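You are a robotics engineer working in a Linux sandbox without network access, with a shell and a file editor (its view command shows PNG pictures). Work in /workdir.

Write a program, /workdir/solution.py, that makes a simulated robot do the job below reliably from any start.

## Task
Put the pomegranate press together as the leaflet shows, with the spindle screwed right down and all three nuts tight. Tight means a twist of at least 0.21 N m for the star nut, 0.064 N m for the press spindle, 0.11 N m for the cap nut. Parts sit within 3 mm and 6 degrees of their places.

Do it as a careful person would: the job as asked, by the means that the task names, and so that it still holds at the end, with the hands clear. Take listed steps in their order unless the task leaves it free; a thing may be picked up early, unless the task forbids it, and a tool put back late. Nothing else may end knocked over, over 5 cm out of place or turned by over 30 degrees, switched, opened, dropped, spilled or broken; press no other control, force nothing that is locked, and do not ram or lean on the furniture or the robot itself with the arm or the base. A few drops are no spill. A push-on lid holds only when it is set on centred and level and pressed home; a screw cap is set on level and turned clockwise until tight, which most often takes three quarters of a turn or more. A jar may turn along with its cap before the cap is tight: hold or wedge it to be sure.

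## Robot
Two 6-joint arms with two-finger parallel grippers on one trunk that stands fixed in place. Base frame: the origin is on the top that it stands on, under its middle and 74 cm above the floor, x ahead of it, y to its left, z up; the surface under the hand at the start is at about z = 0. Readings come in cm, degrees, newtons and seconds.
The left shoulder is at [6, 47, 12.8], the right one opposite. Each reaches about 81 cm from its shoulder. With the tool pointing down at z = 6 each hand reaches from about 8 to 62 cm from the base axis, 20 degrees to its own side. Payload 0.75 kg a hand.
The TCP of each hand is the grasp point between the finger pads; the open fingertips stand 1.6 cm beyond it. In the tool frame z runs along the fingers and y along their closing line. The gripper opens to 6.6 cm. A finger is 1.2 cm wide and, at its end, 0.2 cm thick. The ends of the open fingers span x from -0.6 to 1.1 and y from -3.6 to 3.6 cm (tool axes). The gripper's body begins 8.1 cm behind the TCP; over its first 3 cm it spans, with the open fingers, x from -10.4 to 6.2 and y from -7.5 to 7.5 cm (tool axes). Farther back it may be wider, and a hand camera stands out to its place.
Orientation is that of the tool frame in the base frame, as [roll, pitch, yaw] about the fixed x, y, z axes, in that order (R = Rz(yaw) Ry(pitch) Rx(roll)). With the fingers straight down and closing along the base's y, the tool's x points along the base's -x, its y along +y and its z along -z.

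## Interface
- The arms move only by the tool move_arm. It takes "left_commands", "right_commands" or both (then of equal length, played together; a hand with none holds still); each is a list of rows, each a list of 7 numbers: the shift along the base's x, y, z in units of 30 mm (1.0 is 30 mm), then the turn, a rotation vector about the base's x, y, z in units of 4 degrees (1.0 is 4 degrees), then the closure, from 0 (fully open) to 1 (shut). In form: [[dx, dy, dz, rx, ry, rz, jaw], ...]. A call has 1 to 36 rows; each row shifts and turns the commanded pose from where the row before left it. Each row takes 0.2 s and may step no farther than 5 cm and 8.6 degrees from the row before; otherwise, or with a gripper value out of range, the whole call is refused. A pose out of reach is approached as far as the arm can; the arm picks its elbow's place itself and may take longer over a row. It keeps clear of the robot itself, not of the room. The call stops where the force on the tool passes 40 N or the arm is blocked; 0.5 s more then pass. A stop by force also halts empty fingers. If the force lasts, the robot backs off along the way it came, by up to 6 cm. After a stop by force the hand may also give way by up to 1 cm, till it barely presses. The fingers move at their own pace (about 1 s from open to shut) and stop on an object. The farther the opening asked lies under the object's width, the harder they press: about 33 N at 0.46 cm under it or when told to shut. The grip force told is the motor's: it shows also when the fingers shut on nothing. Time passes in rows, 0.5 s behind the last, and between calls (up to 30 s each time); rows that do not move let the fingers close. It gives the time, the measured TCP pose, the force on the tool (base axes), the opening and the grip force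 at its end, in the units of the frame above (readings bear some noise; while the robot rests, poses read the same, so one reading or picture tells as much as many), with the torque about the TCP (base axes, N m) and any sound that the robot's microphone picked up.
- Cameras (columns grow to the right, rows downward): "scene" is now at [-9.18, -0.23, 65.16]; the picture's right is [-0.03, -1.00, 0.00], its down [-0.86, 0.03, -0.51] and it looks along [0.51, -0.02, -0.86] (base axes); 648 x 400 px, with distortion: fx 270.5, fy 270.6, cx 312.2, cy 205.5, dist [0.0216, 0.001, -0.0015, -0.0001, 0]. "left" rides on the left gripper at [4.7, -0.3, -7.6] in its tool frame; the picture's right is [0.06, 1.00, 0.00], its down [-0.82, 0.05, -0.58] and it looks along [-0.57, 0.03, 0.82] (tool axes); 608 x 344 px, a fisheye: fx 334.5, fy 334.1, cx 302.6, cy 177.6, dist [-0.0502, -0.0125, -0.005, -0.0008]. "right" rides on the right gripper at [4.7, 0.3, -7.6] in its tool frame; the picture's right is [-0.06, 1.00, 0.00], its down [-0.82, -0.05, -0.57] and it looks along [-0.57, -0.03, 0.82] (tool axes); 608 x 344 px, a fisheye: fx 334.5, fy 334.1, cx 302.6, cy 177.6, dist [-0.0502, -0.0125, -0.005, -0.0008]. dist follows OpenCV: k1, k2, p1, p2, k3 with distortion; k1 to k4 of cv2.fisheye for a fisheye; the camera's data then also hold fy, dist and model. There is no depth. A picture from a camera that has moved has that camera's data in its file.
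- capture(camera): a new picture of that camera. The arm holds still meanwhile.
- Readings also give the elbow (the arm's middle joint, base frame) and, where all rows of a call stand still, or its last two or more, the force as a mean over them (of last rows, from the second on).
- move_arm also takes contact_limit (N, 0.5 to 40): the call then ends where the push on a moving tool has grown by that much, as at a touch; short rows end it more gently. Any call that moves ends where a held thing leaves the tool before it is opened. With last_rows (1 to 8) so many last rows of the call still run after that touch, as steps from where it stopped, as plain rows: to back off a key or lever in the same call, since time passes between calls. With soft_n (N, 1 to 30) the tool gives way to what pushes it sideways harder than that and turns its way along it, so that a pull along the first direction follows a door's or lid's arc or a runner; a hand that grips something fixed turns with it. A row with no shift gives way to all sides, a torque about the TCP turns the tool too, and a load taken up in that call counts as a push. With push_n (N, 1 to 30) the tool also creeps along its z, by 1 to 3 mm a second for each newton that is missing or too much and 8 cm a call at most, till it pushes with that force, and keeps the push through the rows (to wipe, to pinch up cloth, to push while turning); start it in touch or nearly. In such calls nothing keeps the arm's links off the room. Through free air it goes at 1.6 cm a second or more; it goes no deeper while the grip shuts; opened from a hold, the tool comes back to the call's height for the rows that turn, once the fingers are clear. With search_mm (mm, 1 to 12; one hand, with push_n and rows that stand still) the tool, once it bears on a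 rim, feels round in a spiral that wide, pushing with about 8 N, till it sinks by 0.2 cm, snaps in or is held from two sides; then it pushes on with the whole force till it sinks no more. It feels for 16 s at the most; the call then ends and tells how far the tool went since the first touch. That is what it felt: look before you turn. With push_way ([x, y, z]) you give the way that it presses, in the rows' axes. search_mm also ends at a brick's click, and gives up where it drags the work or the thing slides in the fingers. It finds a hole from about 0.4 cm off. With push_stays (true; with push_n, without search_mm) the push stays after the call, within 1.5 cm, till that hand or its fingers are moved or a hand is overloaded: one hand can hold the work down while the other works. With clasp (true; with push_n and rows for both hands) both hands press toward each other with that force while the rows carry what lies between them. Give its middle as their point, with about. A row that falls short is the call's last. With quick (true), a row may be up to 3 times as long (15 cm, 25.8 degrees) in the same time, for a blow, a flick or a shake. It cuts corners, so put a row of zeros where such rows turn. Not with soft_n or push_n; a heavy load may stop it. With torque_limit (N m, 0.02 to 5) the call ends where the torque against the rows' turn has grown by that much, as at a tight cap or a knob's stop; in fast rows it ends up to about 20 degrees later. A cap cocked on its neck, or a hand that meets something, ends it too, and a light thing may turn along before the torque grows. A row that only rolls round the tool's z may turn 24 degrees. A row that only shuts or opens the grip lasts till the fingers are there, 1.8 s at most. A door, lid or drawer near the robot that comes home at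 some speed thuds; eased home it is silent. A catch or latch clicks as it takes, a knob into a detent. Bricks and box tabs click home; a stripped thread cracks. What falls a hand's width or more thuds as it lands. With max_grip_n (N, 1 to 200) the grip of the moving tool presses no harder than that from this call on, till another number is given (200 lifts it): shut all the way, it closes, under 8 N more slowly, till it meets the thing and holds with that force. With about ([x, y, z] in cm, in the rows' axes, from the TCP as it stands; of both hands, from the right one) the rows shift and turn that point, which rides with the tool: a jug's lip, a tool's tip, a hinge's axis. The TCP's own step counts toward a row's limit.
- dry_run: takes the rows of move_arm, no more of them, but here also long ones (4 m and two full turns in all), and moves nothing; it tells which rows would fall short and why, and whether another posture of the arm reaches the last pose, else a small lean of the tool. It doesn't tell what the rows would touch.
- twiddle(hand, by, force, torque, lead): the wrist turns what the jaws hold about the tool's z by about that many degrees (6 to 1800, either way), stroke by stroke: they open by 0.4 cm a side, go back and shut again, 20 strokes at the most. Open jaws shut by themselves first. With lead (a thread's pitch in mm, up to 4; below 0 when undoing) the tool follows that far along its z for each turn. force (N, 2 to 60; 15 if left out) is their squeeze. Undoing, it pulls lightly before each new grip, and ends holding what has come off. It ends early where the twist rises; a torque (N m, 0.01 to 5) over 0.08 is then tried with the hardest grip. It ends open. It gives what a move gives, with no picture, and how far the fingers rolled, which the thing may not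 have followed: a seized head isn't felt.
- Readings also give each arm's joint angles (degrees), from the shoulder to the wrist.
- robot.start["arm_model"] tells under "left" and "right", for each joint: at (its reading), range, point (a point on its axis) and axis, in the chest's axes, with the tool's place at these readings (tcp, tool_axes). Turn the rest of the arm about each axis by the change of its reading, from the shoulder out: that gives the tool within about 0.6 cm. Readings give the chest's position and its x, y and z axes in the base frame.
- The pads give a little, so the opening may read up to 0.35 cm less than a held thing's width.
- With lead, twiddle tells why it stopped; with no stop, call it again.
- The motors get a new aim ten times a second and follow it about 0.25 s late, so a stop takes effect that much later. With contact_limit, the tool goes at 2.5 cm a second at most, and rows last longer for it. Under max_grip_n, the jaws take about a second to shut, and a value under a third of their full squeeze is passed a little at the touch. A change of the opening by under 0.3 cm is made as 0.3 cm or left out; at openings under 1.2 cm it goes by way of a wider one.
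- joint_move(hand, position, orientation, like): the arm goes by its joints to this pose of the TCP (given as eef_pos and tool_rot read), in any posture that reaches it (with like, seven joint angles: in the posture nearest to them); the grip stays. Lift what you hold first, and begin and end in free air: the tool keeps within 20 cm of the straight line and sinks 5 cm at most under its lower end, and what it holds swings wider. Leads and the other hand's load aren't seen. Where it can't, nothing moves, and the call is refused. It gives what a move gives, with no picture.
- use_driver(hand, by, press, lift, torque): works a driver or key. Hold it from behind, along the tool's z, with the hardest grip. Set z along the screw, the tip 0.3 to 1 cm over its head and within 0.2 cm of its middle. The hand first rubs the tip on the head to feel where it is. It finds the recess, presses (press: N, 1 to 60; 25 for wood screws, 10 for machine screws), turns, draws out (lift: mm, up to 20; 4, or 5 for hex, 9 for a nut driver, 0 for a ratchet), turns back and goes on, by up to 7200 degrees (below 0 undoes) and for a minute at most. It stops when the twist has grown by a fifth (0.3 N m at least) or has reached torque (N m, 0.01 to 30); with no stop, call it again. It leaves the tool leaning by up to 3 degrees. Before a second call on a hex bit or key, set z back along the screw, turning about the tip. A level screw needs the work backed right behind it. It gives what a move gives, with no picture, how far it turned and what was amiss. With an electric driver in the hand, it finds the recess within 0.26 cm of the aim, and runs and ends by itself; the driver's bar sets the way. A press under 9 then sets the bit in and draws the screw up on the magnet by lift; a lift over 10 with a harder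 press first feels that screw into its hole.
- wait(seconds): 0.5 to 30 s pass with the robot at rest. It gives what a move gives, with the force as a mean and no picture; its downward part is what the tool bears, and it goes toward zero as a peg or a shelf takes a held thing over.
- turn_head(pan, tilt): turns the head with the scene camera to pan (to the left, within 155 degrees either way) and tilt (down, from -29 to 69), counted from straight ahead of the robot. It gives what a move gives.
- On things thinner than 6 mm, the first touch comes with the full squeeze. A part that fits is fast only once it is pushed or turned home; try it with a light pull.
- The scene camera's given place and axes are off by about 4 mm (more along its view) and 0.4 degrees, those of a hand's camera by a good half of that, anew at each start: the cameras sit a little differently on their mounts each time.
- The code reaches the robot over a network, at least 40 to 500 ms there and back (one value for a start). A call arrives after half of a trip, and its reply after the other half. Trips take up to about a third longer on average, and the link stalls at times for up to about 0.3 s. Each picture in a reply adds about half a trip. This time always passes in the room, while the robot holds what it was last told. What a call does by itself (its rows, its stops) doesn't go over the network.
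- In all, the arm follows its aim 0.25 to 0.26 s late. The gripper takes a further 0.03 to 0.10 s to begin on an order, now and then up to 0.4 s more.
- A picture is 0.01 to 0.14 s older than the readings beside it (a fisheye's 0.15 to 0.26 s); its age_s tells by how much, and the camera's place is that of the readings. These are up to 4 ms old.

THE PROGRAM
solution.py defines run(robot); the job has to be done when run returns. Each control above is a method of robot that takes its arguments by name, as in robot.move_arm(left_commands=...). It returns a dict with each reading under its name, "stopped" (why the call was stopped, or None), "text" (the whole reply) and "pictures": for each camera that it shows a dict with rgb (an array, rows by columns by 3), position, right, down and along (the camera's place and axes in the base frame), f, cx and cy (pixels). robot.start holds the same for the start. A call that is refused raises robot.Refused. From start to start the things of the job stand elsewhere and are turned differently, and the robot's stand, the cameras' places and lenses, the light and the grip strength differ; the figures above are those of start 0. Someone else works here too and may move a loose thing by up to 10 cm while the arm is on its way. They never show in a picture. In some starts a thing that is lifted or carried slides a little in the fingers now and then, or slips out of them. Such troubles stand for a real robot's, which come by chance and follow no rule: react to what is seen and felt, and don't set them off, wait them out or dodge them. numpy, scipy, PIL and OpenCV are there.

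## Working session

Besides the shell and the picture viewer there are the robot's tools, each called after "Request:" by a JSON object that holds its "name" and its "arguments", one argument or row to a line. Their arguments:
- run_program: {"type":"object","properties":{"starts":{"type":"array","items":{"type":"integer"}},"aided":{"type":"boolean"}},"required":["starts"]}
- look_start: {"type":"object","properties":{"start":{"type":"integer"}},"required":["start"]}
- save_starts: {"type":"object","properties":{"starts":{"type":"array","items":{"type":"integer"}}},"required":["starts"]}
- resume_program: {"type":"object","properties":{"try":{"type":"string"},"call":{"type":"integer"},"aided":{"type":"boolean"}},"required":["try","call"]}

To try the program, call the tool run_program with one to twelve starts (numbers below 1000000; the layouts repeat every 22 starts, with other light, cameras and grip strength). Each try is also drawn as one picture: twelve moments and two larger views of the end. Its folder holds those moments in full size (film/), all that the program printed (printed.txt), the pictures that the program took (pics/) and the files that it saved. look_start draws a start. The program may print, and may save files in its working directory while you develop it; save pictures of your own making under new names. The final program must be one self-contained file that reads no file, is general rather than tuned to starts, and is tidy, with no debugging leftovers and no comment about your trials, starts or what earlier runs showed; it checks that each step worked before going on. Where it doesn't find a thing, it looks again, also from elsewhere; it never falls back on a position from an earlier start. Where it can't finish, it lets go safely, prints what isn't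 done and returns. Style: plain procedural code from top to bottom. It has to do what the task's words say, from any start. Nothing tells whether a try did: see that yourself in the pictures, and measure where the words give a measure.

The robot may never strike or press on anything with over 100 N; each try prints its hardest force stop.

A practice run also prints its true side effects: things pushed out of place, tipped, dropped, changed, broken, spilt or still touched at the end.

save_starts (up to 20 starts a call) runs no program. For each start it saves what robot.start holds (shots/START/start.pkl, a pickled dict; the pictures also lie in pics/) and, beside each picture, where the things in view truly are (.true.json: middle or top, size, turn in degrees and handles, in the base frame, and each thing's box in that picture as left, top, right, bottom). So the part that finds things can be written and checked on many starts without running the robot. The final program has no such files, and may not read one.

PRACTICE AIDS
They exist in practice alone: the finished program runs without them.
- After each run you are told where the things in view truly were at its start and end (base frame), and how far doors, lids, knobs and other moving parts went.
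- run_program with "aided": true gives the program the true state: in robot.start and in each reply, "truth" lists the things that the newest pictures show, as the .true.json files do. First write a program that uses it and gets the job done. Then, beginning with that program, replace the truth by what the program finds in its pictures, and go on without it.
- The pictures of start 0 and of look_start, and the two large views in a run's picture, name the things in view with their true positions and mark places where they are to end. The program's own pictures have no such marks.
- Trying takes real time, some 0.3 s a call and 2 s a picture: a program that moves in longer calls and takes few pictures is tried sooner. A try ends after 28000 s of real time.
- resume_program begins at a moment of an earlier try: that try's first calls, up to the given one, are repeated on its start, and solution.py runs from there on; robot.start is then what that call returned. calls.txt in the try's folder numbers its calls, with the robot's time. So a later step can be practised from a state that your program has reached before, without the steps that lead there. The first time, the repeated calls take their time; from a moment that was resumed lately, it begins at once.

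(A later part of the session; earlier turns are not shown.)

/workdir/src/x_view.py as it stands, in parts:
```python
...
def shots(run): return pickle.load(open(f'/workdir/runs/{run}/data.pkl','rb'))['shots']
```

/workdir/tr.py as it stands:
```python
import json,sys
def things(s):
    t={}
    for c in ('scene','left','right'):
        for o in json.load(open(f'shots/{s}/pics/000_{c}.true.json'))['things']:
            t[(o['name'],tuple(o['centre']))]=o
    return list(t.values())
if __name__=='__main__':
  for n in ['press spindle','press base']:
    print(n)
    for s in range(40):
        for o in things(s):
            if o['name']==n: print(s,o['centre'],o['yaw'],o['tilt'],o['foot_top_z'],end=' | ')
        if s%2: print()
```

View /workdir/v/o1.png

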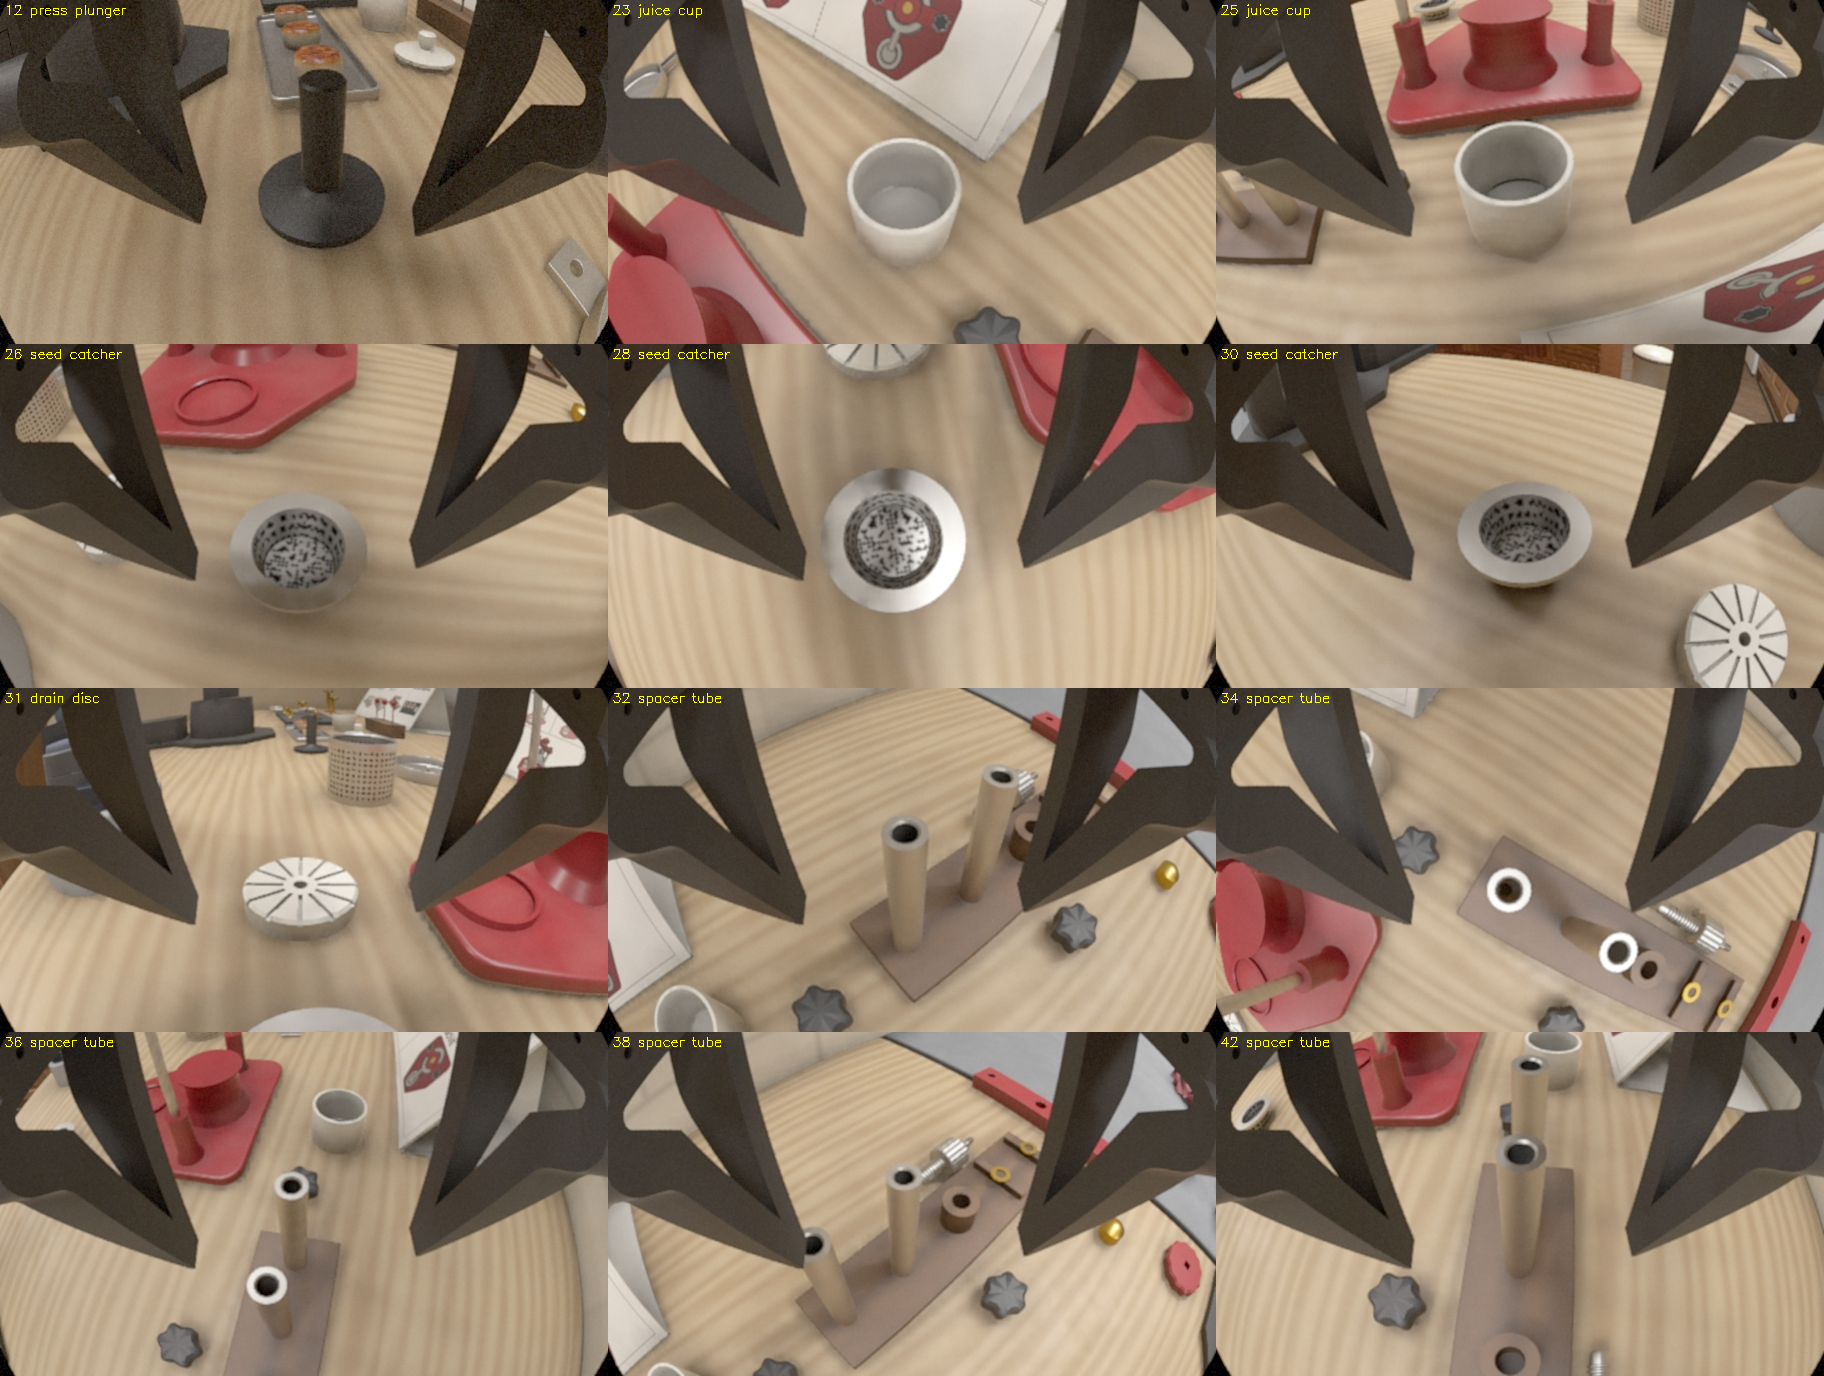

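View /workdir/v/o2.png

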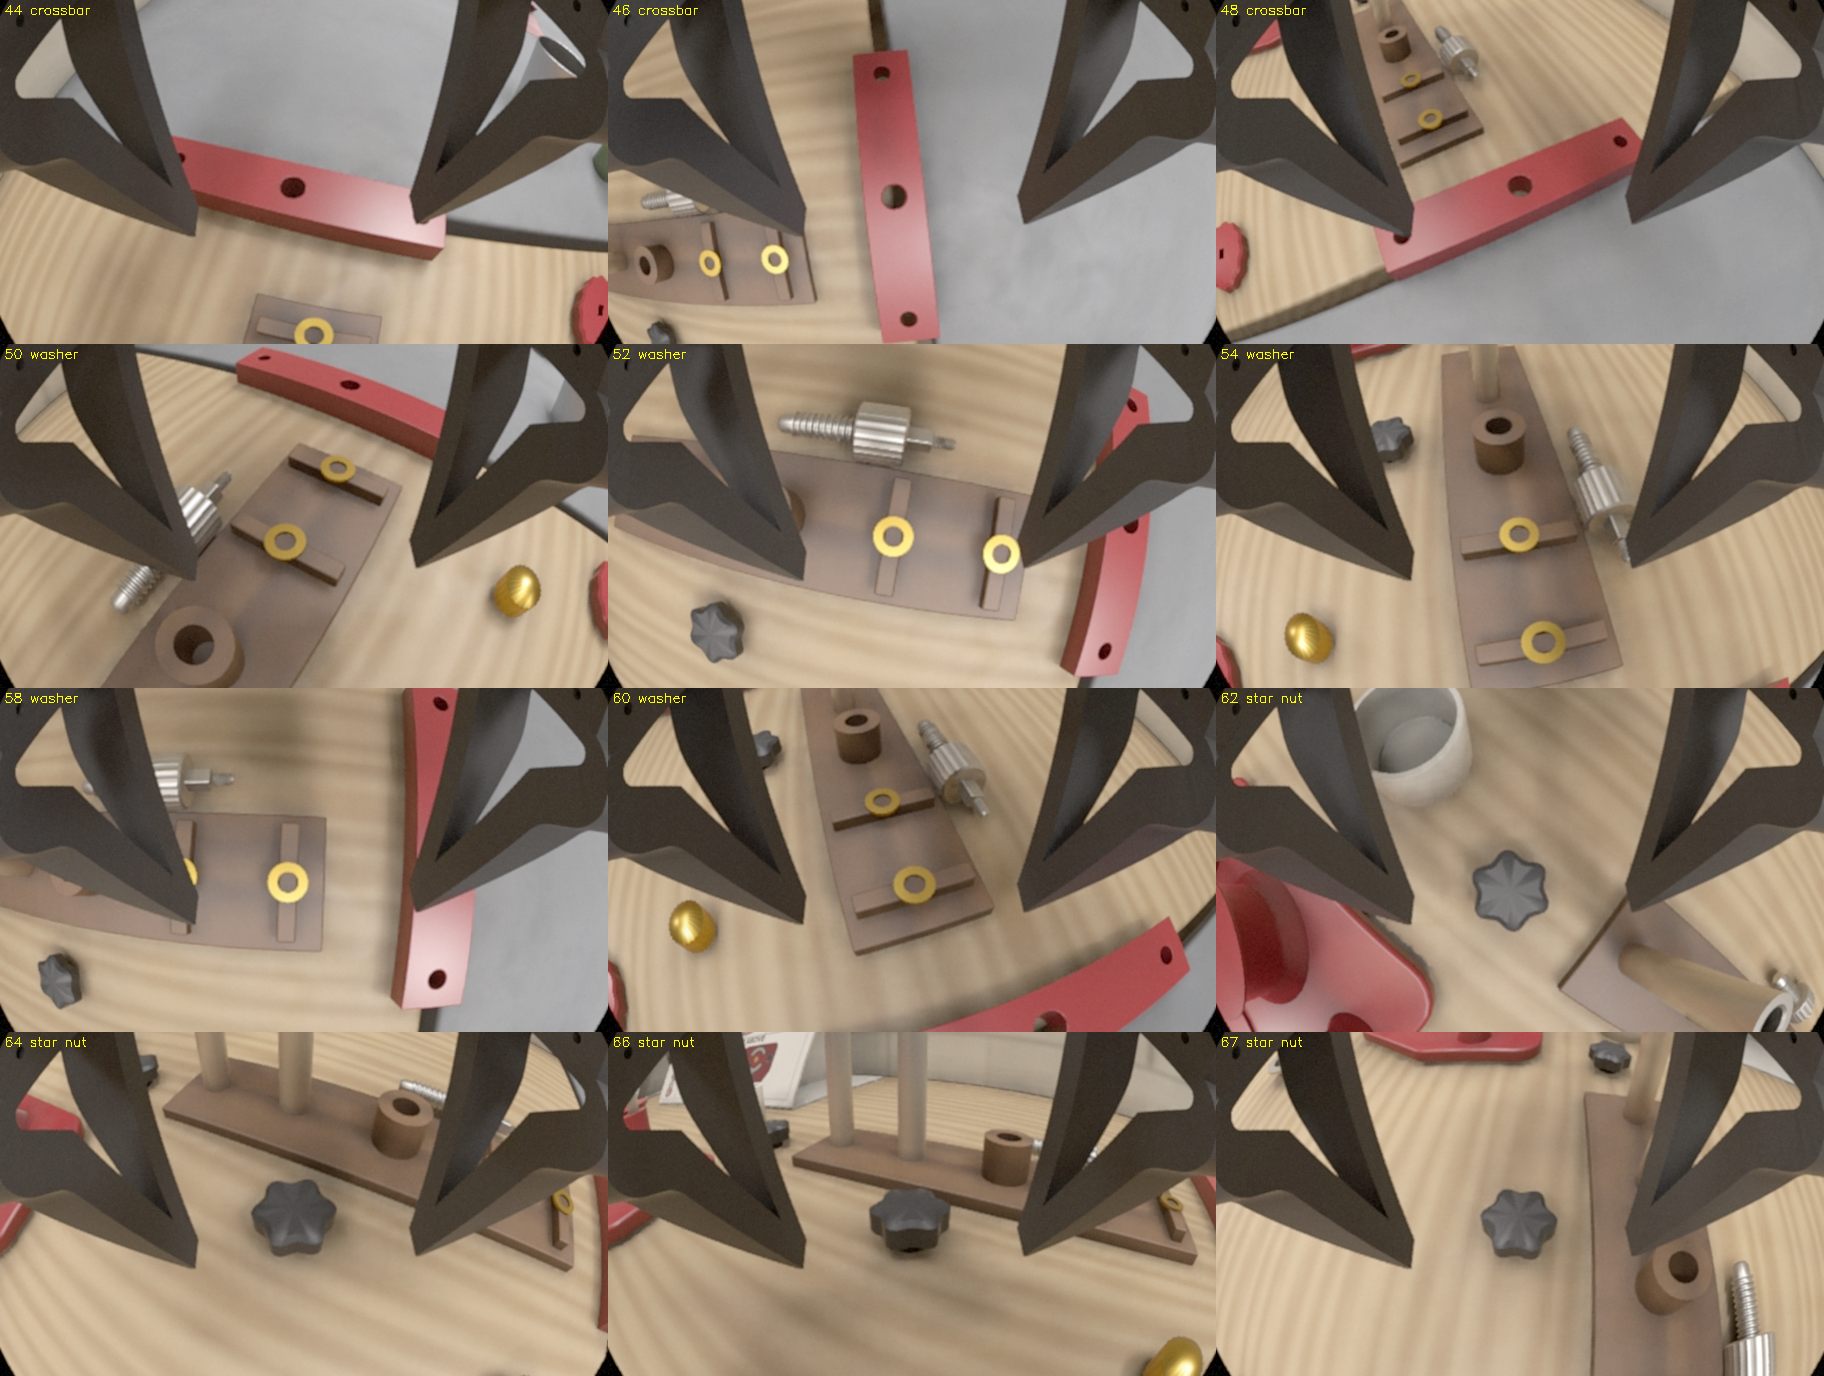

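```bash
cd /workdir; grep -n "cap nut" runs/006_start0/solution.py | head -3; python - <<'EOF'
import sys; sys.path.insert(0,'src')
from x_cal import *
S=shots('006_start0')
print({tuple(o['centre']) for s in S for o in s['truth'] if o['name']=='cap nut'})
import tr
print([s for s in range(40) if not any(o['name']=='cap nut' for o in tr.things(s))])
print({(o['name'],o['tilt']) for s in range(40) for o in tr.things(s) if o['tilt']>0 and o['name']!='press spindle'})
EOF
```

```text
5:    T=T+[dict(name='cap nut',centre=[31,-44.5,.9],size=[2.2,2.2,1.8],yaw=0,tilt=0,foot_top_z=[0,1.8])]
{(31.1, -43.6, 0.9)}
[0, 1, 4, 6, 7, 8, 9, 12, 13, 15, 16, 17, 18, 19, 20, 21, 22, 23, 24, 26, 27, 28, 29, 30, 33, 34, 35, 36, 37, 38]
{('tasting pick', 2)}
```

```bash
cd /workdir; sed -i "s/^if which=='cap':.*; idx=list(range(74/if which=='cap': B=[body(cap,flat(31.1,-43.6))]; idx=list(range(74/" t_p2.py; python t_p2.py cap; for a in 20 45 65; do python t_p2.py spindle $a; done; python t_p2.py spindle 45 >/dev/null; cat > stack.py <<'EOF'
import cv2,numpy as np,sys
ims=[cv2.imread(f'/workdir/v/{n}.png') for n in sys.argv[1:]]; W=1500
ims=[cv2.resize(i,None,fx=min(1,W/i.shape[1]),fy=min(1,W/i.shape[1]),interpolation=cv2.INTER_AREA) for i in ims]
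cv2.imwrite('/workdir/v/o.png',np.vstack([cv2.copyMakeBorder(i,0,0,0,W-i.shape[1],0) for i in ims]))
EOF
rm v/o.png; python stack.py disc star cap spindle
```

```text
n 411 meanw 0.39 rms 0.21
r=1.101(0.01), z1=1.161(0.01)
[ 31.17 -43.6   -0.    -0.     0.    -0.  ]
[0.46, 0.37, 0.6, 0.42, 0.45, 0.54, 0.54, 0.55]
n 968 meanw 0.17 rms 0.29
rt=0.357(0.03), r1=0.577(0.01), z1=3.769(0.03), rh=1.296(0.01), z2=5.797(0.04), q=0.389(0.01), z3=6.999(0.04), r3=0.254(0.01), r4=0.218(0.09)
[ 45.83 -34.17   1.31  89.67 -17.09  19.28]
[0.24, 0.2, 0.27, 0.23, 0.24, 0.36, 0.27, 0.18, 0.2]
n 976 meanw 0.18 rms 0.27
rt=0.358(0.03), r1=0.580(0.01), z1=3.791(0.03), rh=1.306(0.01), z2=5.813(0.04), q=0.364(0.01), z3=7.000(0.04), r3=0.256(0.01), r4=0.205(0.12)
[ 45.8  -34.17   1.24  80.71 -49.17  51.11]
[0.26, 0.16, 0.23, 0.2, 0.27, 0.33, 0.33, 0.21, 0.24]
n 1000 meanw 0.19 rms 0.28
rt=0.357(0.03), r1=0.586(0.01), z1=3.826(0.03), rh=1.305(0.01), z2=5.870(0.03), q=0.376(0.01), z3=7.066(0.04), r3=0.259(0.01), r4=0.315(0.07)
[ 45.8  -34.12   1.14  74.93 -61.06  62.89]
[0.25, 0.17, 0.24, 0.27, 0.28, 0.39, 0.32, 0.23, 0.27]
```

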